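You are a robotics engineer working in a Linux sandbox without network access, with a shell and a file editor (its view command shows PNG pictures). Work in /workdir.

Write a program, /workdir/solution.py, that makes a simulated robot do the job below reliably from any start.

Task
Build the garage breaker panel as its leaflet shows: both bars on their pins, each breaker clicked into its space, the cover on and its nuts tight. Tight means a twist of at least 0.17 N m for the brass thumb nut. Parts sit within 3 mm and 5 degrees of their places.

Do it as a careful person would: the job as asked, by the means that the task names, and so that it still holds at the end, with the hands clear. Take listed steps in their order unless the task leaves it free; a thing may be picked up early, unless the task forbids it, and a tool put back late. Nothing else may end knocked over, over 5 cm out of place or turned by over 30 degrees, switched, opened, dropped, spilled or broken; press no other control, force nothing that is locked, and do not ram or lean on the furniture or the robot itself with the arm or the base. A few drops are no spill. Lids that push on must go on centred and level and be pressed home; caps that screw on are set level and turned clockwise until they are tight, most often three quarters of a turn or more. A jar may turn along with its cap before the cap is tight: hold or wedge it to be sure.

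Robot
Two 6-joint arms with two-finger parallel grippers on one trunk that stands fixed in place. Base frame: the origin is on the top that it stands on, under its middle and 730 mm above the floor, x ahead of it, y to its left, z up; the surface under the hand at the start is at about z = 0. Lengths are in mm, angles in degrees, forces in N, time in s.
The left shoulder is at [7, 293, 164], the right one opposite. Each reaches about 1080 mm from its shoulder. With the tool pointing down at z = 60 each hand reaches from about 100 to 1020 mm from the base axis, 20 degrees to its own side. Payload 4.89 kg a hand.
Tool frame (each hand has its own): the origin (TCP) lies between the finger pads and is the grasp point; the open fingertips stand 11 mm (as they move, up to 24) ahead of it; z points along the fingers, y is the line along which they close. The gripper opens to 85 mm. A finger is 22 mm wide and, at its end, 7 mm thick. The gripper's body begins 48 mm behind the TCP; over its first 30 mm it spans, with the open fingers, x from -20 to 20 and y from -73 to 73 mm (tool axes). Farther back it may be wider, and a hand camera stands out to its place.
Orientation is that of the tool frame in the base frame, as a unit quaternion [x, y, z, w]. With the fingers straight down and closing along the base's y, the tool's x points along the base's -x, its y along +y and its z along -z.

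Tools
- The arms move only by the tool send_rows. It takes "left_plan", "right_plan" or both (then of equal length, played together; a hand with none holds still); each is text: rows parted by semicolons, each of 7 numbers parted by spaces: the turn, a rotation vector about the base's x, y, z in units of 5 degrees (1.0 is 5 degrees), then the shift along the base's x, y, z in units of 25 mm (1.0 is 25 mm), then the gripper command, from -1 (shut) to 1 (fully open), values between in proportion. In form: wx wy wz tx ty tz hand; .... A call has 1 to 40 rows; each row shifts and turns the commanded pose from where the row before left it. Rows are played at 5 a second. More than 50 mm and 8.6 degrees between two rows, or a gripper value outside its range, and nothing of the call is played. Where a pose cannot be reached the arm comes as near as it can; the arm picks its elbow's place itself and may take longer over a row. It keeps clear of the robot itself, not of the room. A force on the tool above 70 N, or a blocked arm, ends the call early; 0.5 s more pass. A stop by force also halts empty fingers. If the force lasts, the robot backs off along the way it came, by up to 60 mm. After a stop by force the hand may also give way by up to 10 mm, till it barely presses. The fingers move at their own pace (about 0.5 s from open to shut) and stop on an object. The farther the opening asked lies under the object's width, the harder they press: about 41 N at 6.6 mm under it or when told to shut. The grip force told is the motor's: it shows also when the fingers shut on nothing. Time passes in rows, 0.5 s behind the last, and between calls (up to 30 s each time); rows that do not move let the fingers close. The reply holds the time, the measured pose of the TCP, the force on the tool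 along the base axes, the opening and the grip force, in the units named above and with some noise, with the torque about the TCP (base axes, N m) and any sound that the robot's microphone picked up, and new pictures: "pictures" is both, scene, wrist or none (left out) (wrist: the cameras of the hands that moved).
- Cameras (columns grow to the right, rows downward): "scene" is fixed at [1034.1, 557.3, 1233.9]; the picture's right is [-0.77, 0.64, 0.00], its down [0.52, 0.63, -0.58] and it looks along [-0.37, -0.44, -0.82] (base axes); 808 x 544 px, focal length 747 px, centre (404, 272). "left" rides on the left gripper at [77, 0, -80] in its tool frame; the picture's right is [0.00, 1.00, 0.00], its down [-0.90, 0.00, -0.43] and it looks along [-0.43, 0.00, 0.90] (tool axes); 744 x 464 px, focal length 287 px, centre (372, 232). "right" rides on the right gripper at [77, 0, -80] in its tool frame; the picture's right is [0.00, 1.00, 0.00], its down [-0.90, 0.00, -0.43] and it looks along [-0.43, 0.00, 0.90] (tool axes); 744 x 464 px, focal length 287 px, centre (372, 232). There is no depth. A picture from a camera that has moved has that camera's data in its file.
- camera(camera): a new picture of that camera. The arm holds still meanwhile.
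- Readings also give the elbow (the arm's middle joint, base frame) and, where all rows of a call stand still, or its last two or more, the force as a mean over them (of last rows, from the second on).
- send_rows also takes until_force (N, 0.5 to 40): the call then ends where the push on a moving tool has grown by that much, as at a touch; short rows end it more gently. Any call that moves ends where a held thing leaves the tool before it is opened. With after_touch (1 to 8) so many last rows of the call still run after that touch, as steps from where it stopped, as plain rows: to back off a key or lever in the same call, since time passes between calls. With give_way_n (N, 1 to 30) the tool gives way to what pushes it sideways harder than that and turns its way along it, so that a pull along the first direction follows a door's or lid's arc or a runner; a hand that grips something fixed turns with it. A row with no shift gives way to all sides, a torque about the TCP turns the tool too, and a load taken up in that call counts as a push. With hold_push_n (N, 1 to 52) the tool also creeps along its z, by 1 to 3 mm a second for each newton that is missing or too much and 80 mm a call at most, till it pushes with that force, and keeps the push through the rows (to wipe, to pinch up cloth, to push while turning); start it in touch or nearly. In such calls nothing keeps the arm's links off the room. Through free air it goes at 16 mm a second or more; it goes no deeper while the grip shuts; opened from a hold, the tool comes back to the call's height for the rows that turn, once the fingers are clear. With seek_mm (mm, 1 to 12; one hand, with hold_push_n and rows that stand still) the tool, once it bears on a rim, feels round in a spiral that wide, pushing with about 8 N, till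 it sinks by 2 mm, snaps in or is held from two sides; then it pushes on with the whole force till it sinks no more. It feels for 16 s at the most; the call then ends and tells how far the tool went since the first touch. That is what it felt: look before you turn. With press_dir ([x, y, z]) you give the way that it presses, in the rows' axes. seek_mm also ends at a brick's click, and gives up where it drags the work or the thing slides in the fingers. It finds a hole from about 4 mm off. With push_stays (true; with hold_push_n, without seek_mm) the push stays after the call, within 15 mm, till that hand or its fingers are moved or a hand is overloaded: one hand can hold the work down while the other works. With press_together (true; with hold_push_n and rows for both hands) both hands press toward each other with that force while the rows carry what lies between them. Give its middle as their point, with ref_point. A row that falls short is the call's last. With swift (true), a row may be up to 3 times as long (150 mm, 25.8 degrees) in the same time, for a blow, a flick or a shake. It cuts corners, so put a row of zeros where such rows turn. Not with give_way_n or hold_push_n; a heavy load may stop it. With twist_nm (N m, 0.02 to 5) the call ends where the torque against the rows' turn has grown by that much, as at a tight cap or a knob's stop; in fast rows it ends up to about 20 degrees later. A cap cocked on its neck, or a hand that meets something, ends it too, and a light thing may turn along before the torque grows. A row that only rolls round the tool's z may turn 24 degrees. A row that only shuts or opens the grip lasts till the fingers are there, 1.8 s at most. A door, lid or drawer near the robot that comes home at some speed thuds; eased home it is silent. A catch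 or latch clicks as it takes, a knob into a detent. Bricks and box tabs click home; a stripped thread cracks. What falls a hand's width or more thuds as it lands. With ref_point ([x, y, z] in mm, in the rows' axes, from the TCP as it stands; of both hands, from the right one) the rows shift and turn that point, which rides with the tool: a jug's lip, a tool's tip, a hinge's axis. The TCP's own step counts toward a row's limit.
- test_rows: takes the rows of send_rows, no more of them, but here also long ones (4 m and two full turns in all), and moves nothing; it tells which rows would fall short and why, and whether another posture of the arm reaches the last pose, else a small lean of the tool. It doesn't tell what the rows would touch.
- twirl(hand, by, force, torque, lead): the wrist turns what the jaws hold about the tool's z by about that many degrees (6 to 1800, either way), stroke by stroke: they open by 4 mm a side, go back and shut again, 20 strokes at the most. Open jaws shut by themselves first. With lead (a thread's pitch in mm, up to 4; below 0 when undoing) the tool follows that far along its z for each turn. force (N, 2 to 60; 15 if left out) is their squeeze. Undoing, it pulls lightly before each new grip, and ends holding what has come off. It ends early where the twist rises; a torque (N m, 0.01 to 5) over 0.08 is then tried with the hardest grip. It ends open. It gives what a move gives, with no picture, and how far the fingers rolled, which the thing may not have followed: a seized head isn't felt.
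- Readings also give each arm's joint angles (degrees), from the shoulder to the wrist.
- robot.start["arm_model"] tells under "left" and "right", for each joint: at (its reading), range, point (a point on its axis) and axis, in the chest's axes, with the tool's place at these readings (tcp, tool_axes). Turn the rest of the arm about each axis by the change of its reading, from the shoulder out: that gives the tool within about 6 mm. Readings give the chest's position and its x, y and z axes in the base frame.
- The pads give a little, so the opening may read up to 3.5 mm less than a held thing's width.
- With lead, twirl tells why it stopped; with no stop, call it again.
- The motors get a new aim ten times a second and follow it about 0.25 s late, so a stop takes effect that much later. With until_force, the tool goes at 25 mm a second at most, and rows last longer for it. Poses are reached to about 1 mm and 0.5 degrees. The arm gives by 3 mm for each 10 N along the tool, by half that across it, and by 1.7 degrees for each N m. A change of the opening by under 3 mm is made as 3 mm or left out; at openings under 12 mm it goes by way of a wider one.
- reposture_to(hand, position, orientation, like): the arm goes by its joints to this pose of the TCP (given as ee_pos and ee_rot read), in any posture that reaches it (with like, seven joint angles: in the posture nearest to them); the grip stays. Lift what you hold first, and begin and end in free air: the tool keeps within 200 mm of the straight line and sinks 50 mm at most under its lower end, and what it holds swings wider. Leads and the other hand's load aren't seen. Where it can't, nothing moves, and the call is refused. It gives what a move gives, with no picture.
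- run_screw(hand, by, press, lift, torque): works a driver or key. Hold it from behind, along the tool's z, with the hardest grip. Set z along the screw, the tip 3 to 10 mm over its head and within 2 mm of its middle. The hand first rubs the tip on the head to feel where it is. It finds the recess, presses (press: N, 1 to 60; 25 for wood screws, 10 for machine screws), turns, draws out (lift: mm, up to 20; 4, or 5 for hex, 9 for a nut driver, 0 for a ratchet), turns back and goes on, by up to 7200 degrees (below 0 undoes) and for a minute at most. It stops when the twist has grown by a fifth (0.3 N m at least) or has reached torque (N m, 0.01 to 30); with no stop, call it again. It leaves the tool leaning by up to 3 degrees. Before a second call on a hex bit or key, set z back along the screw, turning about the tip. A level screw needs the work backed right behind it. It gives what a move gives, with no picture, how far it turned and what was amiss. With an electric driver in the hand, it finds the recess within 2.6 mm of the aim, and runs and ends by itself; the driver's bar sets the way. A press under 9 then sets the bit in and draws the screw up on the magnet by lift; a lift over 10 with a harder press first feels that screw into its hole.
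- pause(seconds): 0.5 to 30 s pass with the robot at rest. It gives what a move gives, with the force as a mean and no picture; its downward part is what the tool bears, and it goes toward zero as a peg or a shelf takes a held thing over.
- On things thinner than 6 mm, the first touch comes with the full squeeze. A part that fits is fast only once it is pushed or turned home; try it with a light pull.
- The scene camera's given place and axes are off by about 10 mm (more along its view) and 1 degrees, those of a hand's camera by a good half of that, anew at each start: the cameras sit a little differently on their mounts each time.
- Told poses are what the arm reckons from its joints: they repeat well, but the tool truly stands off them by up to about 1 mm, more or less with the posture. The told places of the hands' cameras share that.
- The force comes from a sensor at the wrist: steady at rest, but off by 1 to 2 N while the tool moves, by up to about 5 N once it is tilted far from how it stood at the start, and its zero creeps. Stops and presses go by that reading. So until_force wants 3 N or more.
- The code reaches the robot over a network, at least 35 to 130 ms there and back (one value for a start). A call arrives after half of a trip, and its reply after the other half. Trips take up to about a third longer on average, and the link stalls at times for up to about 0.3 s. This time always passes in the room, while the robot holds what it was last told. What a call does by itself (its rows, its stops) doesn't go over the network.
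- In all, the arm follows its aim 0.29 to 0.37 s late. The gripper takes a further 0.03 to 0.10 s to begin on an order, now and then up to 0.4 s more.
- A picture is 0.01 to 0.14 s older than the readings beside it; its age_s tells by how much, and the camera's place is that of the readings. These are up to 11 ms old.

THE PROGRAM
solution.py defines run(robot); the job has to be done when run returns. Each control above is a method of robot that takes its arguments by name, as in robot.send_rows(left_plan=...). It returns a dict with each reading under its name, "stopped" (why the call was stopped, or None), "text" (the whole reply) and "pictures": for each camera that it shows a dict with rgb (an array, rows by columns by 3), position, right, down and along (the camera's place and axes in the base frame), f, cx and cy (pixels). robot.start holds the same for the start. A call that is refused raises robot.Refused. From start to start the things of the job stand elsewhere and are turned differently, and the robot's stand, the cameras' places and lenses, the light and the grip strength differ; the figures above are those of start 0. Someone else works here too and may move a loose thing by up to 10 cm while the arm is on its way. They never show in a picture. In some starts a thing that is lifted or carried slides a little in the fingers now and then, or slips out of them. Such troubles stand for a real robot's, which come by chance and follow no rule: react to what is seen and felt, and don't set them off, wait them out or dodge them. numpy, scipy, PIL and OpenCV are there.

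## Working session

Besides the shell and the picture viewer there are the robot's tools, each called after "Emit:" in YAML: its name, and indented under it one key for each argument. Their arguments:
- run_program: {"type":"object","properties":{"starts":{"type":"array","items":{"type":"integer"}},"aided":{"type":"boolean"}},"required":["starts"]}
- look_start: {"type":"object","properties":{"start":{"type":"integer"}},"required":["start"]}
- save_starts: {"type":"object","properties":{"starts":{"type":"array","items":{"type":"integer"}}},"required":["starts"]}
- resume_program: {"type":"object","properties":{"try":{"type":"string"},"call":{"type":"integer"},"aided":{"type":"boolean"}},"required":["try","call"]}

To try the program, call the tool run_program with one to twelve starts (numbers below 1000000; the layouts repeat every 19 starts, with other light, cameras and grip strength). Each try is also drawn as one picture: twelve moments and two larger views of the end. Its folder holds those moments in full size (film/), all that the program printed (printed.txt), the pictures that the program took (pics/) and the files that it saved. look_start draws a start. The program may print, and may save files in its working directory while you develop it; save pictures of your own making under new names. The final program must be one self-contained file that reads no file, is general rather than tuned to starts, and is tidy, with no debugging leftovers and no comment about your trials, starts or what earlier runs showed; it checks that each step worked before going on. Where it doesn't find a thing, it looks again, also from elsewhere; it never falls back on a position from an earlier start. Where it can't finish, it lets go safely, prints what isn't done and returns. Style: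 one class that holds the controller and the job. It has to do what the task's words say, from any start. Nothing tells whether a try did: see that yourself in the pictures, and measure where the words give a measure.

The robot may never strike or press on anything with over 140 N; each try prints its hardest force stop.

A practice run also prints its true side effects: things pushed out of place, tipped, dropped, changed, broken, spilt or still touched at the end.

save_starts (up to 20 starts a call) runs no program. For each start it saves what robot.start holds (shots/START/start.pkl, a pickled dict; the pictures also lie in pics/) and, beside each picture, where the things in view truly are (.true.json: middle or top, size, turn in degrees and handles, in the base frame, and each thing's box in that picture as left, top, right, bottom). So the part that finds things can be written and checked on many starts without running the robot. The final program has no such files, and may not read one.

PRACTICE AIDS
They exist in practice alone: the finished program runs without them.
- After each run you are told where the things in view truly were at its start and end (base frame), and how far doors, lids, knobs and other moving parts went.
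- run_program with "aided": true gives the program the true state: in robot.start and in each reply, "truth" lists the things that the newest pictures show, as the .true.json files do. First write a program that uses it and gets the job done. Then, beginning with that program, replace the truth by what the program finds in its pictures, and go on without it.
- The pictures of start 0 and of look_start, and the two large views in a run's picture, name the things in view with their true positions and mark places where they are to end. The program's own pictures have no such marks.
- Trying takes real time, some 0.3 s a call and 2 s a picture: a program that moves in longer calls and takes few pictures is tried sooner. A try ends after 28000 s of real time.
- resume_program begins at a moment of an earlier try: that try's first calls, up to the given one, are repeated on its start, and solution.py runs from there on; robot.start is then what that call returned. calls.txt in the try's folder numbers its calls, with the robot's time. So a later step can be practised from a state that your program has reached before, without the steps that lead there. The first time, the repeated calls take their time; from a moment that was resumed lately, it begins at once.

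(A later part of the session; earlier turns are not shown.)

```bash
cd /workdir && cat src/45_find.py
```

```text
# ---------------------------------------------------------------- finding things

BENCH_LOW, BENCH_HIGH = np.array([40.0, -620.0]), np.array([1000.0, 620.0])
WIDE = (14, 12, 8, 5, 3, 2)
LEVEL = (30, 30, 0.005, 0.002, 0.002, 5)


def paint_picture(view, paint):
    """How well each pixel suits a paint, from 0 to 255. The paint "edge" is that of any sharp change."""
    if paint == "edge" and paint not in view.maps:
        slope = np.sqrt(sum((cv2.Sobel(view.smooth, -1, *way) ** 2).sum(2) for way in ((0, 1), (1, 0))))
        contrast = slope / (np.linalg.norm(view.smooth, axis=2) + 40)
        view.maps[paint] = np.uint8(255 * cv2.blur(contrast ** 2 / (contrast ** 2 + 0.48 ** 2), (2, 2)))
    elif paint not in view.maps:
        view.maps[paint] = np.uint8(255 * likeness(view, view.smooth, paint).clip(0, 1))
    return view.maps[paint]


def paint_share(views, points, *paints):
    """For each paint, the share of the views in which it shows at these points."""
    flat = points.reshape(-1, 3)
    total, count = np.zeros((len(paints), len(flat)), np.float32), np.zeros(len(flat), np.float32)
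    for view, first in itertools.product(views, range(0, len(flat), 50000)):
        pixels = project(view, flat[first:first + 50000])
        seen = np.nonzero(within(view, pixels, 0))[0]
        column, row = np.round(pixels[seen]).astype(int).T
        free = view.free[row, column] > 0
        seen, column, row = first + seen[free], column[free], row[free]
        count[seen] += 1
        for k, paint in enumerate(paints):
            total[k, seen] += paint_picture(view, paint)[row, column]
    return (total / 255 / np.maximum(count + 0.3, min(2, len(views)))).reshape(len(paints), *points.shape[:-1])


def bench_grid(cell, heights):
    axes = [np.arange(low, high, cell) for low, high in zip(BENCH_LOW, BENCH_HIGH)] + [heights]
    return np.stack(np.meshgrid(*map(np.float32, axes), indexing="ij", copy=False), -1)


def best_spots(share, cell, pattern, count, step=3):
    """Level poses at which a pattern of rectangles (length, width, offset, weight) suits a map best."""
    size, found = int(np.hypot(*share.shape)), []
    for yaw in range(0, 360 if any(p[2] for p in pattern) else 180, step):
        rotation = turn(Z, yaw)[:2, :2]
        to_grid = np.c_[rotation, np.array(share.shape) / 2 - rotation @ (size / 2, size / 2)]
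        turned = cv2.warpAffine(share.T, to_grid, (size, size), flags=cv2.INTER_LINEAR | cv2.WARP_INVERSE_MAP)
        score = sum(weight * np.roll(cv2.blur(turned, (int(length / cell) | 1, int(width / cell) | 1)),
                                     -round(offset / cell), 0) for length, width, offset, weight in pattern)
        for _ in range(count):
            _, value, _, spot = cv2.minMaxLoc(score)
            found.append((value, BENCH_LOW + cell * (to_grid @ (*spot, 1)), yaw))
            cv2.circle(score, spot, round(pattern[0][0] / 3 / cell), -9, -1)
    spots = []
    for _, middle, yaw in sorted(found, key=lambda f: -f[0]):
        if len(spots) < count and all(np.linalg.norm(middle - s[:2, 3]) > pattern[0][0] / 3 for s in spots):
            spots.append(shift(*middle) @ turn(Z, yaw))
    return spots


def paint_map(views, paint, height, cell):
    return paint_share(views, bench_grid(cell, [height])[:, :, 0], paint)[0]


def grain_match(views, height, cell):
    """How well the views agree on the wood's grain if it lies at this height."""
    grid = bench_grid(cell, [height])[:, :, 0]
    total, power, count = np.zeros((3, *grid.shape[:2]), np.float32)
    for view in views:
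        pixels = project(view, grid)
        level = tones(sample(view.smooth, pixels))[..., 2]
        wood = within(view, pixels) & (sample(paint_picture(view, "wood") * view.free, pixels) > 127)
        seen = cv2.erode(wood.astype(np.uint8), np.ones((5, 5)))
        grain = np.clip(level - cv2.GaussianBlur(level, (0, 0), 1.5), -0.04, 0.04) * seen
        total, power, count = total + grain, power + grain ** 2, count + seen
    return cv2.blur(total ** 2 - power, (7, 7)) / (cv2.blur(power * (count - 1), (7, 7)) + 1e-4)


def best(fits):
    return max(fits, key=lambda f: f[1], default=(np.eye(4), 0.0))


def best_fit(model, guesses, views, others=NO_BOXES, **options):
    return best(fit(model, guess, views, others, **options) for guess in guesses)


def find_board(views):
    raised = grain_match(views, BOARD, 2.0) - grain_match(views, 0, 2.0)
    spots = best_spots(np.clip(raised, -0.3, 0.3), 2.0, [(840, 340, 0, 1)], 1, 2)
    return best_fit(SHAPES["board"], spots, views, reaches=WIDE, sigma=LEVEL)


def find_leaflet(views, board):
    pattern = [(424, 40, 20, 1.6), (540, 40, 20, -0.9), (424, 30, -15, -1), (424, 100, 70, 0.5)]
    beside = abs(moved(inverse(board), bench_grid(5.0, [0])[:, :, 0])[..., :2]) > (480, 160)
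    spots = best_spots(paint_map(views, "white", 4, 5.0) * (beside[..., 1] & ~beside[..., 0]), 5.0, pattern, 2)
    guesses = [spot @ shift(x) for spot in spots for x in (-50, -25, 0, 25, 50)]
    return best_fit(SHAPES["leaflet"], guesses, views, reaches=WIDE, sigma=LEVEL)


def find_panel(model, views):
    spots = best_spots(paint_map(views, "thing", 45, 4.0), 4.0, [(300, 170, 0, 1.6), (350, 220, 0, -1.3)], 4)
    guesses = [shift(z=BOARD) @ spot @ turn(Z, yaw) for spot in spots for yaw in (0, 180)]
    return best_fit(model, guesses, views, reaches=WIDE, sigma=LEVEL)


def peaks(volume, grid, size, least, count):
    """The places of the highest local maxima of a volume."""
    volume = ndimage.gaussian_filter(volume, (1.3, 1.3, 0.8))
    top = (volume == ndimage.maximum_filter(volume, size)) & (volume > least)
    return grid[top][np.argsort(-volume[top])][:count]


LYING = [turn(Y, 90 + pitch) @ turn(Z, roll) for pitch, roll in ((0, 0), (-15, 0), (15, 0), (0, -12), (0, 12))]
YAWS = np.array([turn(Z, yaw) for yaw in range(0, 360, 10)])


def lowest(kind, place):
    return corners(solid(kind, place))[..., 2].min()


def breaker_guesses(colour, seed, views):
    """Poses of a lying, upright or upended breaker with its cap near the seed whose top suits the pictures."""
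    volumes = paint_share(views, seed + np.moveaxis(np.mgrid[-90:91:3, -90:91:3, -90:91:3], 0, -1), colour, "dark")
    offsets = lattice(-12, 12, -12, 12, 0, 0, counts=(7, 7, 1))

    def mean(volume, points):
        cells = ((points @ YAWS[:, :3, :3].transpose(0, 2, 1))[:, None] + offsets[:, None]) / 3 + 30.5
        return volume[tuple(np.moveaxis(np.clip(cells, 0, 60).astype(int), -1, 0))].mean(-1)

    guesses = []
    for rests, count in ((LYING, 4), ([np.eye(4)], 1), ([turn(X, 90)], 1)):
        ranked = []
        for rest in (r @ shift(z=-50) for r in rests):
            for rise in {0.0} | {level - seed[2] - lowest(colour, rest) for level in (0, BOARD)}:
                if abs(rise) > 25:
                    continue
                place, score = shift(z=rise) @ rest, 0
                for volume, paint, weight in zip(volumes, (colour, "dark"), (0.8, 0.4)):
                    skin = SHAPES[colour].skin[paint]
                    top = moved(place, skin[skin[:, 3:] @ place[2, :3] > 0.7, :3])
                    low, high = top.min(0) - 7, top.max(0) + 7
                    rim = lattice(low[0], high[0], low[1], high[1], *[top[:, 2].mean()] * 2, counts=(5, 5, 1))
                    rim = rim[((rim <= low) | (rim >= high))[:, :2].any(1)]
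                    score = score + mean(volume, top) - weight * mean(volume, rim)
                ranked += [(row.max(), pose(seed + offsets[row.argmax()]) @ yaw @ place) for row, yaw in zip(score, YAWS)]
        chosen = []
        for _, guess in sorted(ranked, key=lambda r: -r[0]):
            if len(chosen) < count and all(guess[:3, 2] @ g[:3, 2] < 0.95 or abs(guess[:3, 1] @ g[:3, 1]) < 0.95
                                           for g in chosen):
                chosen.append(guess)
        guesses += chosen
    return guesses


def colour_match(kind, place, views, others):
    """The share of a part's visible surface that has the colour it should. A bar's sides mirror the bench."""
    blockers, shares = np.concatenate([solid(kind, place), others]), []
    for paint, skin in SHAPES[kind].skin.items():
        points, normals, values = moved(place, skin[:, :3]), skin[:, 3:] @ place[:3, :3].T, [0.5] * 4
        for view in views:
            eye = view.camera[:3, 3]
            facing = ((unit(eye - points) * normals).sum(1) > 0.3) & ((normals[:, 2] > 0.6) | (kind not in BARS))
            shown = points[facing & within(view, project(view, points))]
            shown = shown[~hidden(eye, shown, np.concatenate([blockers, view.robot]), 1.5)]
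            if len(shown):
                values += list(likeness(view, sample(view.smooth, project(view, shown)[None])[0], paint))
        shares.append(np.mean(values))
    return min(shares, default=1.0)


def right_way_round(colour, place, views, others, lead=0.0):
    """Of the two poses that a breaker's outline allows, the one whose toggle suits the pictures."""
    toggle = SHAPES[colour].boxes[2]
    points = toggle[:3] + lattice(-0.5, 0.5, -0.5, 0.5, -0.2, 0.7, counts=(3, 3, 3)) * toggle[3:6]
    both = [place, place @ turn(Z, 180)]
    blockers = np.concatenate([placed(place, SHAPES[colour].boxes[:2]), others])
    for view in views:
        spots = np.array([moved(option, points) for option in both])
        pixels = project(view, spots)
        unseen = hidden(view.camera[:3, 3], spots.reshape(-1, 3), np.concatenate([blockers, view.robot]))
        seen = (within(view, pixels) & ~unseen.reshape(2, -1)).all(0)
        dark = likeness(view, sample(view.smooth, pixels), "dark")
        lead += (dark[0] - dark[1]) @ seen / len(points)
    return both[int(lead < 0)]


def showing(views, point):
    return [view for view in views if within(view, project(view, point), 0)]


def solid(kind, place):
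    return placed(place, SHAPES[kind].boxes)


def rated(kind, place, views, others, **options):
    """Fits a part; its rating is the share of its edges and colours that the pictures bear out."""
    place, quality = fit(SHAPES[kind], place, views, others, **options)
    return place, quality * colour_match(kind, place, views, others)


def steadiness(kind, place, others):
    """From 0 to 1, how well a part rests on the others rather than floats over them or sticks in them."""
    leeway = 2 if kind == "nut" else 9 if kind in BARS else 18
    sunk, lowered = (-gap(solid(kind, shift(z=z) @ place), others) for z in (0, -leeway - 3))
    return 1 / (1 + (max(0, sunk - 2.5) / (4 if kind in POLES else 2)) ** 2 + (max(0, 3 - lowered) / 1.5) ** 2)


def resting(kind, place, views, others, **options):
    place, rating = rated(kind, place, views, others, **options)
    return place, rating * steadiness(kind, place, others)


def breaker_at(colour, seed, views, others):
    rough = [rated(colour, guess, views, others, reaches=(7, 5, 4, 3)) for guess in breaker_guesses(colour, seed, views)]
    return best(resting(colour, right_way_round(colour, place, views, others), views, others, reaches=(5, 4, 3, 2))
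                for place, _ in sorted(rough, key=lambda f: -f[1])[:2])


NUT_TURNS = [np.eye(4), turn(X, 180)] + [yaw @ turn(X, tilt) for tilt, step in ((34, 2), (60, 4), (90, 3), (146, 4))
                                         for yaw in YAWS[::step]]


def facing_views(place, points, views, others, least):
    """The views that show all these points of a face that looks along the pose's z: weight and tones of each."""
    for view in views:
        eye, pixels = view.camera[:3, 3], project(view, points)
        facing = unit(eye - points.mean(0)) @ place[:3, 2]
        if facing > least and within(view, pixels).all() and not hidden(eye, points, np.r_[others, view.robot]).any():
            yield facing ** 4, tones(sample(view.smooth, pixels[None])[0])


def nut_hole(place, views, others):
    """From 0 to 1, how clearly a nut's hole shows where this pose has it; a half if it is out of sight."""
    spots, weights, values = np.c_[np.r_[[(0, 0)], circle(5.3, count=8)], np.zeros(9)], [0.05], [0.5]
    for face, least in ((place @ shift(z=14), 0.35), (place @ turn(X, 180), 0.75)):
        for weight, tone in facing_views(face, moved(face, spots), views, others, least):
            weights.append(weight)
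            values.append(np.clip((np.median(tone[1:, 2]) - tone[0, 2]) / 0.5, 0, 1))
    return np.average(values, weights=weights)


def nut_at(seed, views, others):
    """The flat faces may mirror the light, so the colour has no say in the choice of the pose."""
    def fitted(guess, chosen_views, reaches, firmness):
        place, quality = fit(SHAPES["nut"], guess, chosen_views, others, reaches, (20, 20, 20, 0.2, 0.2, 20))
        return place, quality * (0.3 + 0.9 * nut_hole(place, views, others)) * steadiness("nut", place, others) ** firmness

    def remoteness(view):
        return np.linalg.norm(view.camera[:3, 3] - seed) + 1e3 * hidden(view.camera[:3, 3], seed[None], view.robot)[0]

    def grounded(guess):
        rise = min((level - lowest("nut", guess) for level in (0, BOARD)), key=abs)
        return shift(z=rise) @ guess if abs(rise) < 8 else guess

    nearest = sorted(views, key=remoteness)[:5]
    reaches = (13, 10, 7, 5, 4, 3) if remoteness(nearest[0]) < 300 else (7, 5, 4, 3)
    rough = [fitted(grounded(pose(seed) @ rest @ shift(z=-9)), nearest, reaches, 0.3) for rest in NUT_TURNS]
    place, rating = best(fitted(guess, views, (4, 3, 3, 2, 2, 2), 1)
                         for guess, _ in rough[:2] + sorted(rough[2:], key=lambda f: -f[1])[:8])
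    return place, rating * colour_match("nut", place, views, others)


def bar_marks(place, views, others):
    """Evidence for or against the holes, and the row of screws, on the face of a bar that should bear them."""
    along = np.arange(-56.0, 57)
    seen = list(facing_views(place, moved(place, np.c_[along, 0 * along, 0 * along + 12.5]), views, others, 0.5))
    if not seen:
        return np.zeros(2)
    weights, profiles = zip(*seen)
    profile, row = np.average(profiles, 0, weights), abs(along) <= 35
    hole, beside = (profile[np.isin(abs(along), xs)].mean(0) for xs in ((44, 45, 46), (37, 38, 52, 53)))
    screws = (profile[row] - profile[row].mean(0)).T @ np.exp(2j * np.pi * along[row] / 10) / row.sum()
    return sum(weights) * np.minimum(1, (np.linalg.norm(hole - beside) / 0.2 - 1, np.linalg.norm(screws) / 0.011 - 1))


def shows_screws(place, view):
    """Whether a close view shows screw heads on the face of a bar that should bear them."""
    return fit(SHAPES["screws"], place, [view], reaches=(3, 2, 2), sigma=(1, 1) + (0.01,) * 4, axes=place[:3, :3])[1] > 0.1


def right_side_up(place, rating, views, others):
    """Of the four poses that a bar's outline allows, the one whose marks suit; the rating halves without holes."""
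    rolls = [place @ shift(z=6) @ turn(X, roll) @ shift(z=-6) for roll in (0, 90, 180, 270)]
    holes, screws = np.transpose([bar_marks(roll, views, others) for roll in rolls])
    evidence = holes + np.roll(holes, 2) + screws - np.roll(screws, 2)
    return rolls[evidence.argmax()], rating * (1 if holes.max() > 0.1 else 0.5)


def bar_at(metal, spot, views, others):
    found = resting(metal, spot @ shift(z=-6), views, others, reaches=(10, 8, 6, 4, 3, 2),
                    sigma=(20, 20, 20, 0.5, 5, 20), axes=spot[:3, :3])
    return right_side_up(*found, views, others)


def swarm(model, point, views, others, random):
    """Poses round a point, turned any way, that have climbed to where the pictures show edges and paints."""
    low, middle = np.r_[point[:2] - 180, -6], model.boxes[0, :3]
    grid = low + np.moveaxis(np.mgrid[:360:3, :360:3, :150:3], 0, -1)
    volumes = paint_share(views, grid, "edge", *model.skin)
    volumes[0] *= ~inside(grid, others, 3)
    volumes[1:] -= 2.0 * inside(grid, others, -1.5)
    probes = [random.permutation(rows)[:count, :3] - middle
              for rows, count in zip((model.edges, *model.skin.values()), (100, 30, 30))]

    def scores(centres, turns):
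        means, axes = [], turns.inv().as_matrix()
        for volume, points in zip(volumes, probes):
            cells = np.clip((points @ axes + centres[:, None] - low) / 3 + 0.5, 0, np.subtract(volume.shape, 1))
            means.append(volume[tuple(cells.astype(int).T)].mean(0).clip(0))
        return np.prod(means, axis=0) * means[0]

    count, best_score = 5000, -1
    centres, turns = np.zeros((count, 3)), Rotation.identity(count)
    for spread in [None] * 40 + list(np.geomspace(8, 1, 60)):
        if spread:
            new_centres = random.normal(centres, spread)
            new_turns = Rotation.from_rotvec(random.normal(0, spread / 40, (count, 3))) * turns
        else:
            new_centres = low + random.uniform((50, 50, 10), (310, 310, 110), (count, 3))
            new_turns = Rotation.from_quat(random.normal(size=(count, 4)))
        score = scores(new_centres, new_turns)
        better, best_score = score > best_score, np.maximum(score, best_score)
        centres[better], turns[better] = new_centres[better], new_turns[better]
    return (pose(centres[k], turns[k].as_matrix()) @ pose(-middle) for k in np.argsort(-best_score))


def find_fallen(kind, point, views, others, random):
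    """The likeliest pose, and its rating, of a part that may have fallen any way round near a point."""
    guesses = []
    for guess in swarm(SHAPES[kind], point, views, others, random):
        if len(guesses) < 50 and all((np.array(distance(guess, g)) > (8, 15)).any() for g in guesses):
            guesses.append(guess)
    rough = sorted((rated(kind, guess, views, others, reaches=(5, 4, 3, 2)) for guess in guesses), key=lambda f: -f[1])
    fits = [resting(kind, right_way_round(kind, place, views, others) if kind in POLES else place, views, others,
                    reaches=(3, 2, 2)) for place, _ in rough[:12]]
    return best(right_side_up(*found, views, others) if kind in BARS else found for found in fits)


def find_parts(kind, count, views, others, board):
    """Likely poses and ratings, best first, for count parts of a kind on and round the board."""
    def shares(grid, *paints):
        near = (abs(moved(inverse(board), grid[:, :, 0])[..., :2]) < (530, 400)).all(-1)
        result = np.zeros((len(paints), *grid.shape[:-1]), np.float32)
        result[:, near] = paint_share(views, grid[near], *paints)
        likely = result[0] > 0.15
        result[0, likely] *= ~inside(grid[likely], others, 3)
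        return result

    fits = []
    if kind == "cover":
        pattern = [(300, 170, 0, 2.2), (340, 210, 0, -1.6), (236, 46, 0, -0.5)]
        fits = [resting(kind, shift(z=height) @ spot, views, others, reaches=WIDE + (2, 2)) for height in (8, 25, 66, 85)
                for spot in best_spots(paint_map(views, "silver", height, 4.0), 4.0, pattern, 3)]
    elif kind in BARS:
        pattern = [(120, 12, 0, 2.2), (140, 36, 0, -1), (170, 12, 0, -1.7)]
        for height in (12, 28, 54):
            spots = best_spots(shares(bench_grid(3.0, [height]), kind)[0, :, :, 0], 3.0, pattern, 4)
            fits += [bar_at(kind, shift(z=height - 6) @ spot, showing(views, spot[:3, 3]), others) for spot in spots]
    else:
        grid = bench_grid(4.0, np.arange(6, 110, 5.0))
        share, dark = shares(grid, "brass" if kind == "nut" else kind, "dark")
        if kind != "nut":
            share *= ndimage.maximum_filter(ndimage.uniform_filter(dark, 3), 11)
        fits = [nut_at(seed, showing(views, seed), others) if kind == "nut"
                else breaker_at(kind, seed, showing(views, seed), others)
                for seed in peaks(share, grid, (7, 7, 9), 0.25, 2 * count + 3)]
    found = []
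    for place, rating in sorted(fits, key=lambda f: -f[1]):
        if all(gap(solid(kind, place), solid(kind, p)) > -5 for p, _ in found):
            found.append((place, rating))
    return found
```

```bash
cd /workdir && cat src/50_grasps.py; cat devwrap.txt; cat stress.txt
```

```text
# ---------------------------------------------------------------- the leaflet, and ways to hold the parts

ROW = ("white", "blue", "red", "blue", "yellow", "green", "red", "blue", "red", "blue")


def leaflet_steps():
    """Each part with its pose in the panel, in the leaflet's order. The panel's label faces -y."""
    steps, slot = [(metal, shift(0, y, BAR_SEAT)) for metal, y in BARS.items()], 0
    for colour in ROW:
        steps.append((colour, shift((slot + POLES[colour] / 2 - 6) * PITCH, 0, SEAT)))
        slot += POLES[colour]
    return steps + [("cover", shift(z=RIM))] + [("nut", shift(x, y, NUT_SEAT)) for x, y in STUDS]


STEPS = leaflet_steps()
STEEPEST = 65


def like_turns(kind):
    """The turns about its upright axis that leave a part the same."""
    return [turn(Z, yaw) for yaw in range(0, 360, 360 if kind in POLES else 15 if kind == "nut" else 180)]


def misfit(kind, place, seat):
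    """How far a part is from a seat, in mm and degrees."""
    if kind == "nut":
        return distance(place, seat)[0], np.degrees(np.arccos(min(1, place[:3, 2] @ seat[:3, 2])))
    return min((distance(place, seat @ like) for like in like_turns(kind)), key=lambda d: d[1])


def grasp_of(tool, width, cost=0.0):
    """A grasp: the tool's pose in the part's frame, the part's width, and the opening to come with."""
    tips = moved(tool, [(x, y * (width / 2 + 7), fingertip(width + 1)) for x in (-11, 11) for y in (-1, 1)])
    return SimpleNamespace(tool=tool, width=width, cost=cost, tips=tips,
                           opening=min(OPEN, width + (14 if width < 5 else 11)))


def flips(kind):
    """The hand may come either way round, which for a round part is one of its like turns."""
    return [turn(Z, flip) for flip in ((0,) if kind == "nut" else (0, 180))]


@functools.cache
def final_grasps(kind):
    """The grasps from above with which a part can be set into the panel."""
    if kind in POLES:
        tips, width = [((2.5 if POLES[kind] == 1 else 0, 0, 42.6), 0)], 44
    elif kind in BARS:
        tips, width = [((0, 0, 2.5), 0), ((0, 0, 5), 1)], 12
    elif kind == "cover":
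        tips, width = [((0, 45, 3), 0)], 4
    else:
        tips, width = [((x, 0, z), (z - 4) / 3 + abs(x) / 2) for z in (4, 6.5, 8.5) for x in (0, -2.5, 2.5)], 24.5
    return [grasp_of(pose(tip) @ DOWN @ flip @ shift(z=-fingertip(width)), width, cost)
            for tip, cost in tips for flip in flips(kind)]


def handles(kind):
    """Pairs of faces to grip: a frame between them with y across, half sizes along x and z, width, cost."""
    if kind in POLES:
        half = SHAPES[kind].boxes[0, 3]
        return [(shift(z=21), (half, 21), 74, 0), (shift(z=50), (half - 0.5, 8), 44, 0),
                (shift(z=21) @ turn(Z, 90), (37, 21), 2 * half, 0), (shift(0, 8, 29) @ turn(X, 90), (half, 14), 58, 0)]
    if kind in BARS:
        return [(shift(z=6), (55, 6), 12, 0), (shift(z=6.5) @ turn(X, 90), (55, 6), 13, 0)]
    if kind == "nut":
        return [(shift(z=9), (0.5, 5), 24.5, 0), (shift(z=7) @ turn(X, 90), (6, 6), 14, 2)]
    return [(shift(0, 45, 10.6), (30, 9.4), 4, 0)]


@functools.cache
def all_grasps(kind):
    """Grasps from every side whose pads cover enough of a handle and whose hand is clear of the part."""
    grasps, boxes = [], SHAPES[kind].boxes
    middle = np.average(boxes[:, :3], axis=0, weights=boxes[:, 3:6].prod(1))
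    for (centre, (half_x, half_z), width, extra), angle in itertools.product(handles(kind), range(0, 360, 15)):
        way, hand = turn(Y, angle), gripper_boxes(width + 1.5)
        face = lattice(-half_x, half_x, 0, 0, -half_z, half_z, counts=(23, 1, 13))
        local, pad = face @ way[:3, :3], min(22, 2 * max(half_x, half_z)) * min(22, 2 * min(half_x, half_z))
        wide, deep = abs(local[:, 0]).max(), abs(local[:, 2]).max()
        margin = 1.5 if half_x < 1 else 0
        for side in [s for s in (0, -2.5, 2.5, -5, 5, -7.5, 7.5, -20, 20, -45, 45) if abs(s) < max(wide, 8)]:
            for depth in np.arange(deep + (3.5 if margin else -2.5), -deep, -max(1 if margin else 2, deep / 5)):
                touched = (abs(local[:, 0] - side) < 11 - margin) & (abs(local[:, 2] - depth + 18) < 18 - margin)
                covered = min(1.0, touched.mean() * 4 * half_x * half_z / pad)
                if covered < (0.25 if kind == "nut" else 0.4):
                    continue
                lever = np.linalg.norm(moved(centre, face[touched].mean(0)) - middle)
                cost = extra + 3 * (1 - covered) + lever / 15 + 0.6 * (angle % 90 > 0) + abs(side) / (6 if margin else 30)
                for flip in flips(kind):
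                    tool = centre @ way @ shift(side, 0, depth - fingertip(width)) @ flip
                    if gap(placed(tool, hand), boxes, 2) > 0.5 - margin:
                        grasps.append(grasp_of(tool, width, cost))
    return grasps


@functools.cache
def sweep(width, opening, back):
    """The room that a gripper takes as it comes in along its z from so far back, and shuts."""
    stages = [placed(shift(z=-z), gripper_boxes(opening)) for z in np.arange(0, back + 1, 25)]
    return np.concatenate([gripper_boxes(width + 1)[:6], *stages])


def can_pass(grasp, final, margin=3.0):
    """Whether one hand can take a part by the final grasp while the other holds it."""
    if grasp.tool[:3, 2] @ final.tool[:3, 2] > 0.3:
        return False
    return gap(*(placed(g.tool, sweep(g.width, g.opening, 50)) for g in (grasp, final)), 5) > margin


def rests(kind, grasp):
    """The ways in which a part that is held so can be stood on a level top, the most upright first."""
    turns = [np.eye(4)]
    if kind in POLES:
        turns += [turn(Y, 90), turn(Y, -90)]
    elif kind in BARS:
        turns += [turn(X, 90), turn(X, -90), turn(X, 180)]
    elif kind == "nut":
        across = grasp.tool[:3, 1] if abs(grasp.tool[2, 1]) < 0.7 else cross(grasp.tool[:3, 2], Z)
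        level = turn(Z, np.degrees(np.arctan2(across[0], across[1])))
        turns += [turn(Y, 90) @ level, turn(Y, -90) @ level, turn(X, 180)]
    found, hand = [], corners(sweep(grasp.width, grasp.opening, 0))
    for rest in (t @ pose(-SHAPES[kind].boxes[0, :3]) for t in turns):
        upward = (rest @ grasp.tool)[2]
        if upward[2] < -np.cos(np.radians(STEEPEST)) and abs(upward[1]) < 0.3:
            low, hand_low = lowest(kind, rest), (hand @ upward[:3]).min() + upward[3]
            if hand_low > low + 0.3:
                found.append(shift(z=max(-low, 1.5 - hand_low)) @ rest)
    return found


def quarter_turns(place):
    """By how many quarter turns a part is off upright; one that merely leans counts a half."""
    lean = np.degrees(np.arccos(np.clip(place[2, 2], -1, 1)))
    return 0.5 if 12 < lean < 45 else round(lean / 90)


@functools.cache
def passing_grasps(kind):
    """The grasps from which the other hand can take a breaker or a bar over."""
    finals = final_grasps(kind) if kind in POLES or kind in BARS else []
    return [g for g in all_grasps(kind) if any(can_pass(g, final) for final in finals)]


@functools.cache
def standing_grasps(kind, turns):
    """The grasps with which a part can be left so many quarter turns off upright."""
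    return [g for g in all_grasps(kind) + final_grasps(kind) if turns in map(quarter_turns, rests(kind, g))]


def onward_grasps(kind, turns):
    """The grasps that bring a part, off upright by so many quarter turns, nearer to its seat."""
    if turns == 0:
        return final_grasps(kind)
    if kind in BARS or (kind in POLES and turns <= 1):
        return passing_grasps(kind)
    return standing_grasps(kind, int(turns - 0.5))


def settled(kind, place, ground):
    """A fitted pose, made level if it nearly is, and set on the ground if it nearly touches it."""
    axis = place[:3, abs(place[2, :3]).argmax()]
    error = np.degrees(np.cross(axis * np.sign(axis[2]), Z))
    if np.linalg.norm(error) < (8 if kind == "nut" else 2.5):
        place = turned_about(place, moved(place, SHAPES[kind].boxes[0, :3]), error, 1)
    apart = gap(solid(kind, place), ground)
    return shift(z=-apart) @ place if abs(apart) < 2.5 else place


# ======================= development wrapper
import pickle, sys, time, traceback, re, copy
RESUME = None
np.set_printoptions(linewidth=220, suppress=True, precision=1)
LOG = open("log.txt", "w")
LOOKS = open("looks.pkl", "wb")
def log(*a): print(*a, file=LOG, flush=True)
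def six(T): return np.r_[T[:3, 3], Rotation.from_matrix(T[:3, :3]).as_rotvec(degrees=True)]
def stack():
    f, names = sys._getframe(1), []
    while f:
        if f.f_code.co_qualname.startswith("PanelJob.") and "<" not in f.f_code.co_name: names.append(f.f_code.co_name)
        f = f.f_back
    return ">".join(n for n in names[::-1] if n not in ("build", "install", "advance", "send", "move"))
NAMES = {'white': 'white', 'green': 'green', 'blue': 'blue', 'red': 'red', 'yellow': 'yellow', 'silver': 'neutral', 'copper': 'ground', 'nut': 'brass', 'cover': 'panel cover'}
def middle(kind, T): return moved(T, (0, 0, 7 if kind == 'nut' else 6.5 if kind in BARS else 10 if kind == 'cover' else 33))
class Spy:
    def __init__(s, robot): s.r, s.start, s.Refused, s.n, s.truth, s.job = robot, robot.start, robot.Refused, 0, [], None
    def __getattr__(s, name):
        f = getattr(s.r, name)
        def call(**k):
            try: r = f(**k)
            except s.Refused as e:
                log("REFUSED", stack(), name, e); raise
            s.n += 1
            if r.get("pictures"): s.truth = r.get("truth") or []
            h = k.get("hand") or k.get("camera") or ("left" if "left_plan" in k else "right")
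            rows = k.get(h + "_plan", "").count(";") + 1
            heard = re.findall(r"heard: [^\n]*", r["text"]) + re.findall(r"[^\n.]*leant[^\n.]*", r["text"])
            if name == "camera":
                p = dict(r["pictures"][h]); p["rgb"] = cv2.imencode(".png", np.asarray(p["rgb"], np.uint8))[1]
                pickle.dump(dict(n=s.n, stack=stack(), hand=h, picture=p, state=state(s.job), truth=s.truth), LOOKS); LOOKS.flush()
                log(s.n, stack(), "CAM", h[0])
            else:
                log(s.n, "%.0f" % r["clock"], stack(), "" if name == "send_rows" else name, h[0], rows, k.get("until_force", ""), np.array(r[h + "_ee_pos"]),
                    "F", np.array(r[h + "_contact_force"]), "M %.2f %.2f %.2f" % tuple(r[h + "_torque"]), "w", r[h + "_grip_width"], (r["stopped"] or "")[:150], *heard,
                    *([r["text"][:400].replace("\n", " ")] if name == "twirl" else []))
            return r
        return call
def state(J):
    d = {k: v for k, v in vars(J).items() if k not in ("robot", "troubles", "assembly", "fitted", "reading", "get_bearings")}
    d["done"], d["seats"] = len(J.fitted), [seat for _, seat in J.fitted]
    d["reading"] = {k: v for k, v in J.reading.items() if k not in ("pictures", "truth")}
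    return d
def truth_err(kind, T):
    c = [np.array(t["centre"]) - middle(kind, T) for t in SPY.truth if t["name"].startswith(NAMES[kind])]
    return min(c, key=np.linalg.norm) if c else None
_rated, _fit, _find = rated, fit, find_parts
def rated(kind, place, views, others, **o):
    T, q = _rated(kind, place, views, others, **o)
    who = sys._getframe(1).f_code.co_qualname
    if who.startswith("PanelJob.") and "<" not in who:
        log("     rated", who[9:], kind, "%.2f" % q, "moved", np.r_[difference(place, T)], "truth-est", truth_err(kind, T) if len(views) == 1 else "")
    return T, q
def fit(model, place, *a, **o):
    T, q = _fit(model, place, *a, **o)
    who = sys._getframe(1).f_code.co_qualname
    if who.startswith("PanelJob."): log("     fit", who[9:], len(model.boxes), "%.2f" % q, "moved", np.r_[difference(place, T)])
    return T, q
def find_parts(kind, count, *a):
    F = _find(kind, count, *a)
    log("     find", kind, count, [(middle(kind, T).round().tolist(), quarter_turns(T), round(float(q), 2)) for T, q in F[:count + 1]])
    return F
class DevJob(PanelJob):
    def plan(s, kind, seat):
        if sys._getframe(1).f_code.co_name == "advance": pickle.dump(state(s), open("state_%d.pkl" % SPY.n, "wb"))
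        t = time.time(); p = super().plan(kind, seat)
        if not p:
            log("PLAN call", SPY.n, "step", len(s.fitted), kind, "NONE", "%.0fs" % (time.time() - t)); return p
        log("PLAN call", SPY.n, "step", len(s.fitted), kind, p.part.kind, p.hand, "HANDOVER" if p.final else "ASIDE %s" % six(p.spot) if p.spot is not None else "", "cost %.1f" % p.cost,
            "part", six(p.part.place), "w", p.grasp.width, "tilt %.0f" % np.degrees(np.arccos(min(1, -(p.part.place @ p.grasp.tool)[2, 2]))))
        return p
    def gauge(s, hand, view):
        part = s.held[hand]; before = part.grip
        super().gauge(hand, view)
        log("     gauge", part.kind, "moved(tool axes)", np.r_[difference(before, part.grip)], "truth-est", truth_err(part.kind, s.tool(hand) @ part.grip))
    def take_stock(s, views):
        super().take_stock(views); log("STOCK leaflet", six(s.leaflet), "panel", six(s.panel), "missing", {k: s.missing(k) for k in NAMES if s.missing(k)})
    def advance(s, kind, seat):
        try: return super().advance(kind, seat)
        except s.troubles as e:
            log("SETBACK", e); raise
def run(robot):
    global SPY
    SPY = Spy(robot)
    if RESUME:
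        d = pickle.load(open("/workdir/runs/%s/state_%d.pkl" % RESUME, "rb")); SPY.n = RESUME[1]
        SPY.start = pickle.load(open("/workdir/shots/0/start.pkl", "rb"))
    J = SPY.job = DevJob(SPY)
    if RESUME:
        J.fitted = [(SHAPES[k], seat) for (k, _), seat in zip(STEPS, d.pop("seats"))]; d.pop("done"); vars(J).update(d); J.reading = robot.start
        J.assembly = joined([(SHAPES["panel"], np.eye(4))] + J.fitted); J.get_bearings = lambda: None
    t = time.time()
    try: J.build()
    except Exception:
        log(traceback.format_exc()); print(traceback.format_exc()[-900:])
    print("calls", SPY.n, "clock", J.reading["clock"], "real %.0f" % (time.time() - t), "cpu %.0f" % time.process_time())
# dev only: provokes drops to exercise the recovery
import random, os
RND = random.Random(os.getcwd())
_getattr = Spy.__getattr__
def _ga(s, name):
    call = _getattr(s, name)
    if name != "send_rows": return call
    def send(**k):
        h = "left" if "left_plan" in k else "right"; part = s.job.held[h]
        if part and vars(s).get("drop") is not None:
            rows = k[h + "_plan"].split(";")
            if "set_down>" in stack() + ">" and "travel" not in stack() or "feel_in" in stack() or "click" in stack(): s.drop = None
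            elif len(rows) > s.drop:
                g = " %.4f" % min(1, 2 * (part.width + 10) / OPEN - 1)
                k[h + "_plan"] = ";".join(rows[:s.drop] + [r.rsplit(" ", 1)[0] + g for r in rows[s.drop:s.drop + 3]]); s.drop = None
                log("DROP", part.kind)
            else: s.drop -= len(rows)
        return call(**k)
    return send
Spy.__getattr__ = _ga
_pick = DevJob.pick
def pick(s, plan):
    SPY.drop = None
    done = _pick(s, plan)
    chance = 0 if s.setbacks > 1 else (0.9, 0.3)[s.setbacks] if plan.part.kind in BARS else (0.4, 0.2)[s.setbacks]
    if done and RND.random() < chance: SPY.drop = RND.randint(4, 22)
    return done
DevJob.pick = pick
DevJob.tighten = lambda s, hand, place: None
_confirm = DevJob.confirm
def confirm(s, hand, part, seat):
    if part.kind != "nut": return _confirm(s, hand, part, seat)
    s.back_off(hand); s.forget(part); s.fitted.append((SHAPES["nut"], shift(z=5) @ seat)); s.assembly = joined([(SHAPES["panel"], np.eye(4))] + s.fitted)
DevJob.confirm = confirm
```

```bash
cd /workdir && cat src/10_geom.py src/30_models.py
```

```text
"""Builds the garage breaker panel of the leaflet: bars, breakers, cover, thumb nuts."""
import functools
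import itertools
from types import SimpleNamespace

import cv2
import numpy as np
from scipy import ndimage
from scipy.optimize import least_squares
from scipy.spatial.transform import Rotation

HANDS = ("left", "right")
OTHER = {"left": "right", "right": "left"}
X, Y, Z = np.eye(3)
BOARD = 12.0


# ---------------------------------------------------------------- poses and boxes
# A pose is a 4 x 4 matrix in mm. A box is a row: centre (3), half sizes (3), axes (9).

def pose(position=(0, 0, 0), rotation=np.eye(3)):
    result = np.eye(4)
    result[:3, :3], result[:3, 3] = rotation, position
    return result


def shift(x=0.0, y=0.0, z=0.0):
    return pose((x, y, z))


def turn(axis, degrees):
    return pose(rotation=Rotation.from_rotvec(np.multiply(axis, degrees), degrees=True).as_matrix())


def unit(vectors):
    return vectors / np.maximum(np.linalg.norm(vectors, axis=-1, keepdims=True), 1e-9)


def cross(a, b):
    return a[..., [1, 2, 0]] * b[..., [2, 0, 1]] - a[..., [2, 0, 1]] * b[..., [1, 2, 0]]


def frame(position, z, y):
    """The pose with this z axis whose y axis lies nearest to y."""
    z = unit(np.asarray(z, float))
    x = unit(cross(np.asarray(y), z))
    return pose(position, np.column_stack([x, cross(z, x), z]))


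def inverse(p):
    return pose(-p[:3, :3].T @ p[:3, 3], p[:3, :3].T)


def moved(p, points):
    return np.asarray(points, float) @ p[:3, :3].T + p[:3, 3]


def turned_about(p, point, axis, degrees):
    return pose(point) @ turn(axis, degrees) @ pose(-np.asarray(point)) @ p


def difference(a, b):
    """Shift (mm) and rotation vector (degrees) that lead from pose a to pose b."""
    return b[:3, 3] - a[:3, 3], Rotation.from_matrix(b[:3, :3] @ a[:3, :3].T).as_rotvec(degrees=True)


def distance(a, b):
    return tuple(float(np.linalg.norm(part)) for part in difference(a, b))


def line(a, b, step=48.0, angle=8.3):
    """Poses along the straight way from a to b, without a."""
    way, rotation = difference(a, b)
    count = int(max(1, np.ceil(np.linalg.norm(way) / step), np.ceil(np.linalg.norm(rotation) / angle)))
    return [pose(a[:3, 3] + way * k / count, turn(rotation, k / count)[:3, :3] @ a[:3, :3])
            for k in range(1, count + 1)]


def box(x0, x1, y0, y1, z0, z1):
    low, high = np.array([x0, y0, z0], float), np.array([x1, y1, z1], float)
    return np.r_[(low + high) / 2, abs(high - low) / 2, np.eye(3).ravel()]


def beam(a, b, radius, side):
    """The box round a link from a to b."""
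    axes = frame(a, b - a, side)[:3, :3]
    return np.r_[(a + b) / 2, radius, radius, np.linalg.norm(b - a) / 2, axes.ravel()]


def placed(p, boxes):
    axes = p[:3, :3] @ boxes[:, 6:].reshape(-1, 3, 3)
    return np.c_[moved(p, boxes[:, :3]), boxes[:, 3:6], axes.reshape(-1, 9)]


def gap(first, second, limit=60.0):
    """The least gap between two sets of boxes by separating axes; below 0 where they overlap."""
    if not len(first) or not len(second):
        return limit
    offset = first[:, None, :3] - second[None, :, :3]
    local = np.einsum("ijk,jkl->ijl", offset, second[:, 6:].reshape(-1, 3, 3))
    rough = (abs(local) - second[:, 3:6]).max(2) - np.linalg.norm(first[:, 3:6], axis=1)[:, None]
    i, j = np.nonzero(rough < limit)
    if not len(i):
        return limit
    a, b = (s[:, 6:].reshape(-1, 3, 3).transpose(0, 2, 1) for s in (first[i], second[j]))
    axes = np.concatenate([a, b, unit(cross(a[:, :, None], b[:, None]).reshape(-1, 9, 3) + 1e-7)], 1)
    apart = abs(axes @ offset[i, j][..., None])
    apart -= abs(axes @ a.transpose(0, 2, 1)) @ first[i, 3:6, None]
    apart -= abs(axes @ b.transpose(0, 2, 1)) @ second[j, 3:6, None]
    return min(limit, float(apart.max(1).min()))


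def inside(points, boxes, margin=0.0):
    """Which of the points lie in one of the boxes."""
    result = np.zeros(points.shape[:-1], bool)
    for b in boxes:
        result |= (abs((points - b[:3]) @ b[6:].reshape(3, 3)) < b[3:6] + margin).all(-1)
    return result


def hidden(eye, points, boxes, slack=0.6):
    """Which of the points have one of the boxes between them and the eye."""
    if not len(boxes) or not len(points):
        return np.zeros(len(points), bool)
    axes, rays = boxes[:, 6:].reshape(-1, 3, 3).transpose(2, 0, 1), points - eye
    step = 1 / (axes @ rays.T + 1e-9)
    middle, half = (axes * (boxes[:, :3] - eye)).sum(2)[..., None] * step, abs((boxes.T[3:6, :, None] - 0.05) * step)
    enter, leave = (middle - half).max(0), (middle + half).min(0)
    return ((enter < leave) & (leave > 0) & (enter < 1 - slack / np.linalg.norm(rays, axis=1))).any(0)


# ---------------------------------------------------------------- the robot's shape

DOWN = turn(Y, 180)
CAMERA_MOUNT = frame((77, 0, -80), (-0.4297, 0, 0.903), (-0.903, 0, -0.4297))
UPPER_ARM, FOREARM, WRIST_SIDE, WRIST_LINK, WRIST_TO_TCP = 425.0, 392.0, 134.0, 100.0, 242.0
JOINT_LOW = np.array([-165, -90, 12, -60, 22, -171.0])
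JOINT_HIGH = np.array([165, 105, 158, 265, 158, 171.0])
OPEN = 85.0


def fingertip(width):
    """How far the fingertips stand ahead of the TCP at this opening."""
    return np.sqrt(57.1 ** 2 - (width / 2 - 4.9) ** 2) - 32.8


def gripper_boxes(width):
    """Pads, their brackets, knuckles, links, body and camera in the tool frame."""
    tip, half = fingertip(width), width / 2
    boxes = []
    for wide, inner, outer, back, front in ((11, 0, 7, 37.5, 0), (7.5, 7, 13, 45, 4), (14, 0, 32, 60, 39)):
        boxes += [box(-wide, wide, s * (half + inner), s * (half + outer), tip - back, tip - front)
                  for s in (-1, 1)]
    reach = max(half + 32, 62)
    camera = placed(CAMERA_MOUNT, box(-24, 24, -24, 24, -28, 1)[None])[0]
    return np.array(boxes + [box(-20, 20, -reach, reach, -100, -45), box(-38, 38, -38, 38, -150, -78),
                             box(30, 75, -12, 12, -135, -100), camera])


def arm_forward(base, side, joints):
    """The tool's pose and the boxes of the arm's links; side is 1 for the right arm, else -1."""
    pan, lift, elbow, pitch, swing, roll = np.radians(joints)
    out = np.array([np.cos(pan), side * np.sin(pan), 0])
    across = cross(Z, out)
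    inward = side * across

    def along(angle):
        return np.sin(angle) * out + np.cos(angle) * Z

    middle = base + UPPER_ARM * along(lift)
    end = middle + FOREARM * along(lift + elbow)
    link = along(lift + elbow - pitch + np.pi / 2)
    first = end + WRIST_SIDE * inward
    wrist = first + WRIST_LINK * link
    z = np.sin(swing) * cross(across, link) + np.cos(swing) * inward
    x = -np.cos(roll) * link - side * np.sin(roll) * cross(z, link)
    tool = pose(wrist + WRIST_TO_TCP * z, np.column_stack([x, cross(z, x), z]))
    links = [beam(base + 138 * inward, middle + 138 * inward, 47, across),
             beam(middle - 55 * inward, middle + 205 * inward, 60, Z),
             beam(middle, end, 45, across), beam(end - 55 * inward, first, 44, link),
             beam(first - 58 * link, wrist, 44, across), beam(wrist - 58 * z, wrist + 100 * z, 44, link)]
    return tool, np.array(links)


def arm_gap(links, boxes, limit):
    """The least gap between an arm's links and boxes. The upper arm is round, and thicker by the shoulder."""
    along = np.linspace(0, UPPER_ARM, 30)
    axis = links[0, :3] + (along[:, None] - UPPER_ARM / 2) * links[0, 8::3]
    local = np.einsum("ijk,jkl->ijl", axis[:, None] - boxes[:, :3], boxes[:, 6:].reshape(-1, 3, 3))
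    apart = np.linalg.norm(np.maximum(abs(local) - boxes[:, 3:6], 0), axis=2).min(1, initial=1e3)
    return min(gap(links[1:], boxes, limit + 3) - 3, (apart - np.interp(along, (120, 190), (54, 47))).min())


def arm_inverse(base, side, tool):
    """The joint angles for a tool pose with the elbow up, or None where it is out of reach."""
    z = tool[:3, 2]
    wrist = tool[:3, 3] - WRIST_TO_TCP * z - base
    radius = np.hypot(wrist[0], wrist[1])
    if radius < WRIST_SIDE + 25:
        return None
    heading = np.arctan2(wrist[1], wrist[0]) - side * np.arcsin(WRIST_SIDE / radius)
    out = np.array([np.cos(heading), np.sin(heading), 0])
    across = cross(Z, out)
    link = unit(cross(z, across))
    ahead, up = (wrist - WRIST_LINK * link) @ out, (wrist - WRIST_LINK * link) @ Z
    cosine = (ahead ** 2 + up ** 2 - UPPER_ARM ** 2 - FOREARM ** 2) / (2 * UPPER_ARM * FOREARM)
    if abs(cosine) > 1:
        return None
    elbow = np.arccos(cosine)
    lift = np.arctan2(ahead, up) - np.arctan2(FOREARM * np.sin(elbow), UPPER_ARM + FOREARM * cosine)
    pitch = lift + elbow + np.arctan2(link @ Z, link @ out)
    swing = np.arccos(np.clip(side * z @ across, -1, 1))
    roll = np.arctan2(-side * cross(z, link) @ tool[:3, 0], -link @ tool[:3, 0])
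    joints = np.degrees([side * heading, lift, elbow, pitch, swing, roll])
    return joints if (joints > JOINT_LOW).all() and (joints < JOINT_HIGH).all() else None



# ---------------------------------------------------------------- the parts' shapes
# An edge sample is a row: point, direction, the two faces' normals, the way out from its rounded edge.

PITCH, SEAT, BAR_SEAT, RIM, NUT_SEAT, STUD_TOP = 19.6, 10.0, 30.0, 53.0, 54.3, 70.0
PINS = [(x, y) for y in (60, -60) for x in (-45, 45)]
STUDS = [(x, y) for y in (68, -68) for x in (-133, 133)]


def rectangle(x0, x1, y0, y1):
    return np.array([(x0, y0), (x1, y0), (x1, y1), (x0, y1)], float)


def circle(radius, x=0, y=0, count=20):
    angles = np.arange(count) * 2 * np.pi / count
    return np.c_[np.cos(angles), np.sin(angles)] * radius * (1 + 3.3 / count ** 2) + (x, y)


def edge_samples(a, b, first, second, out, step):
    count = max(1, round(np.linalg.norm(b - a) / step))
    return [np.r_[a + (b - a) * (k + 0.5) / count, unit(b - a), first, second, out] for k in range(count)]


def prism(outline, low, high, step=4.0):
    rows = []
    normals = unit(np.cross(np.c_[np.roll(outline, -1, 0) - outline, 0 * outline[:, 0]], Z))
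    for k, (a, b) in enumerate(zip(outline, np.roll(outline, -1, 0))):
        side, before = normals[k], normals[k - 1]
        rows += edge_samples(np.r_[a, low], np.r_[a, high], side, before, side + before, step)
        for z, face in ((low, -Z), (high, Z)):
            rows += edge_samples(np.r_[a, z], np.r_[b, z], side, face, side + face, step)
    return rows


def mark(outline, z, face=Z, hole=False, step=4.0):
    """The border of a patch or a hole in a level face."""
    rows = []
    for a, b in zip(outline, np.roll(outline, -1, 0)):
        out = np.cross(np.r_[b - a, 0], Z) * (-1 if hole else 1)
        rows += edge_samples(np.r_[a, z], np.r_[b, z], face, -face, out, step)
    return rows


def block(*limits, step=4.0):
    return prism(rectangle(*limits[:4]), *limits[4:], step)


def lattice(*limits, counts):
    axes = [np.linspace(low, high, n) for low, high, n in zip(limits[::2], limits[1::2], counts)]
    return np.stack(np.meshgrid(*axes), -1).reshape(-1, 3)


def faces(limits, step):
    """Points on a block's faces, each with its normal."""
    rows, spans = [], np.reshape(limits, (3, 2)).astype(float)
    for axis, end in itertools.product(range(3), range(2)):
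        within_face = spans + (2.5, -2.5)
        within_face[axis] = spans[axis, end]
        points = lattice(*within_face.ravel(), counts=1 + np.ceil(np.diff(within_face)[:, 0] / step).astype(int))
        rows += [np.r_[point, np.eye(3)[axis] * (2 * end - 1)] for point in points]
    return np.array(rows)


def shape(boxes, edges, skin=(), creases=False, rounding=0.01):
    """A part's model: solid boxes, edge samples by the paint inside them, surface points by their paint."""
    boxes = np.array([box(*b) if len(b) == 6 else b for b in boxes])
    samples = np.concatenate([rows for _, rows in edges])
    samples[:, 12:] = rounding * unit(samples[:, 12:])
    return SimpleNamespace(boxes=boxes, creases=creases, edges=samples,
                           paints=np.concatenate([[paint] * len(rows) for paint, rows in edges]),
                           skin={paint: rows[~inside(rows[:, :3] + 0.5 * rows[:, 3:], boxes)] for paint, rows in skin})


def joined(pieces):
    """One model of several, each with its pose."""
    edges = []
    for model, place in pieces:
        rows = model.edges.reshape(-1, 5, 3) @ place[:3, :3].T
        rows[:, 0] += place[:3, 3]
        edges.append(rows.reshape(-1, 15))
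    return SimpleNamespace(boxes=np.concatenate([placed(place, model.boxes) for model, place in pieces]),
                           edges=np.concatenate(edges), paints=np.concatenate([model.paints for model, _ in pieces]),
                           creases=False, skin={})


def breaker_shape(colour, poles):
    half = (poles * PITCH - 0.6) / 2
    body, cap = (-half, half, -37, 37, 0, 42), (0.5 - half, half - 0.5, -22, 22, 42, 58)
    toggle = (4.7 - half, half - 4.7, -15, -7.5, 58, 66)
    cap_top = mark(rectangle(*toggle[:4]), 58, hole=True)
    return shape([body, cap, toggle], [("dark", block(*body) + block(*toggle, step=2.5)),
                                       (colour, block(*cap, step=3) + cap_top)],
                 [("dark", faces(body, 12)), (colour, faces(cap, 7))], rounding=0.35)


BAR = (-60, 60, -6, 6, 0, 12)
SCREWS = sum((mark(circle(2.8, x, count=8), 13) for x in range(-30, 31, 10)), [])


def bar_shape(metal):
    holes = sum((mark(circle(3.2, x, count=8), z, face, hole=True)
                 for x in (-45, 45) for z, face in ((12, Z), (0, -Z))), [])
    top = [row for row in block(*BAR, step=3) if row[2] == 12]
    rest = [row for row in block(*BAR, step=3) if row[2] < 12]
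    return shape([BAR], [(metal, top + holes), ("any", rest + SCREWS)], [(metal, faces(BAR, 7))], creases=True)


def nut_shape():
    solids = [placed(turn(Z, angle), box(-11.2, 11.2, -4.6, 4.6, 4, 14)[None])[0] for angle in range(0, 180, 45)]
    edges = prism(circle(12.5), 4, 14, 3) + prism(circle(6, count=14), 0, 4, 2)
    edges += mark(circle(3.1, count=24), 14, hole=True) + mark(circle(3.1, count=24), 0, -Z, hole=True)
    skin = [(x * 12, y * 12, z, x, y, 0) for x, y in circle(1, count=16) for z in (7, 11)]
    skin += [(x, y, z, *normal) for x, y in circle(8.5, count=5) for z, normal in ((14, Z), (4, -Z))]
    return shape(solids + [(-5, 5, -5, 5, 0, 4)], [("glossy", edges)], [("brass", np.array(skin))],
                 creases=True, rounding=0.2)


def cover_shape():
    tabs = [(-30, 30, y - 2, y + 2, 1.3, 20) for y in (-45, 45)]
    plate = [(-150, 150, 23, 85, 0, 1.3), (-150, 150, -85, -23, 0, 1.3),
             (-150, -118, -23, 23, 0, 1.3), (118, 150, -23, 23, 0, 1.3)]
    edges = block(-150, 150, -85, 85, 0, 1.3, step=8) + mark(rectangle(-118, 118, -23, 23), 1.3, hole=True, step=8)
    edges += sum((mark(circle(4, x, y, 10), 1.3, hole=True) for x, y in STUDS), [])
    return shape(plate + tabs, [("silver", edges), ("any", block(*tabs[0]) + block(*tabs[1]))],
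                 [("silver", np.concatenate([faces(strip, 25) for strip in plate[:2]]))])


def panel_shape():
    walls = [(-150, 150, 83, 85, 0, 51.5), (-150, 150, -85, -83, 0, 51.5),
             (-150, -148, -85, 85, 0, 51.5), (148, 150, -85, 85, 0, 51.5), (-150, 150, -85, 85, 0, 2)]
    pan = [(-120.6, 120.6, -43, 43, 2, 9), (-120.6, 120.6, 38.5, 43, 9, 18), (-120.6, 120.6, -43, -38.5, 9, 18)]
    posts = [(x - r, x + r, y - r, y + r, low, high)
             for x, y in STUDS for r, low, high in ((6, 2, RIM), (2.7, RIM, STUD_TOP))]
    pins = [(x - r, x + r, y - r, y + r, low, high)
            for x, y in PINS for r, low, high in ((4.5, 2, BAR_SEAT), (2.5, BAR_SEAT, 42))]
    stabs = [(x - 0.8, x + 0.8, 12, 28, 9, 21) for x in (np.arange(12) - 5.5) * PITCH]
    dark = [row for row in block(-120.6, 120.6, -43, 43, 2, 18, step=7) if abs(row[1]) > 38.5]
    dark += [row for row in block(-120.6, 120.6, -38, 38, 2, 9) if abs(row[4]) > 0.5 and row[2] > 5]
    dark += sum((prism(circle(5.5, x, y, 12), 2, BAR_SEAT, 6) for x, y in PINS), [])
    return shape(walls + pan + posts + pins + stabs,
                 [("grey", block(-150, 150, -85, 85, 0, 51.5, step=6)), ("dark", dark),
                  ("copper", mark(rectangle(-117.6, 117.6, 12, 28), 9.5, step=6))])


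def stud_shape():
    length = STUD_TOP - NUT_SEAT
    return shape([(-2, 2, -2, 2, 0, length)], [("any", prism(circle(3, count=16), 0, length, 1))])


def leaflet_shape():
    """The sheet leans back over its prop; its printed face looks along -y."""
    sheet = shape([(-212, 212, 0, 300, -4, 0)], [("white", mark(rectangle(-212, 212, 0, 300), 0, step=12))])
    return joined([(sheet, shift(z=4) @ turn(X, 60))])


def board_shape():
    slab = (-419, 419, -169, 169, 0, BOARD)
    return shape([slab], [("wood", block(*slab, step=12))], creases=True)


POLES = {"white": 2, "green": 2, "blue": 1, "red": 1, "yellow": 1}
BARS = {"silver": 60, "copper": -60}
SHAPES = {**{colour: breaker_shape(colour, poles) for colour, poles in POLES.items()},
          **{metal: bar_shape(metal) for metal in BARS}, "screws": shape([BAR], [("any", SCREWS)]),
          "nut": nut_shape(), "cover": cover_shape(), "panel": panel_shape(), "stud": stud_shape(),
          "leaflet": leaflet_shape(), "board": board_shape()}
```

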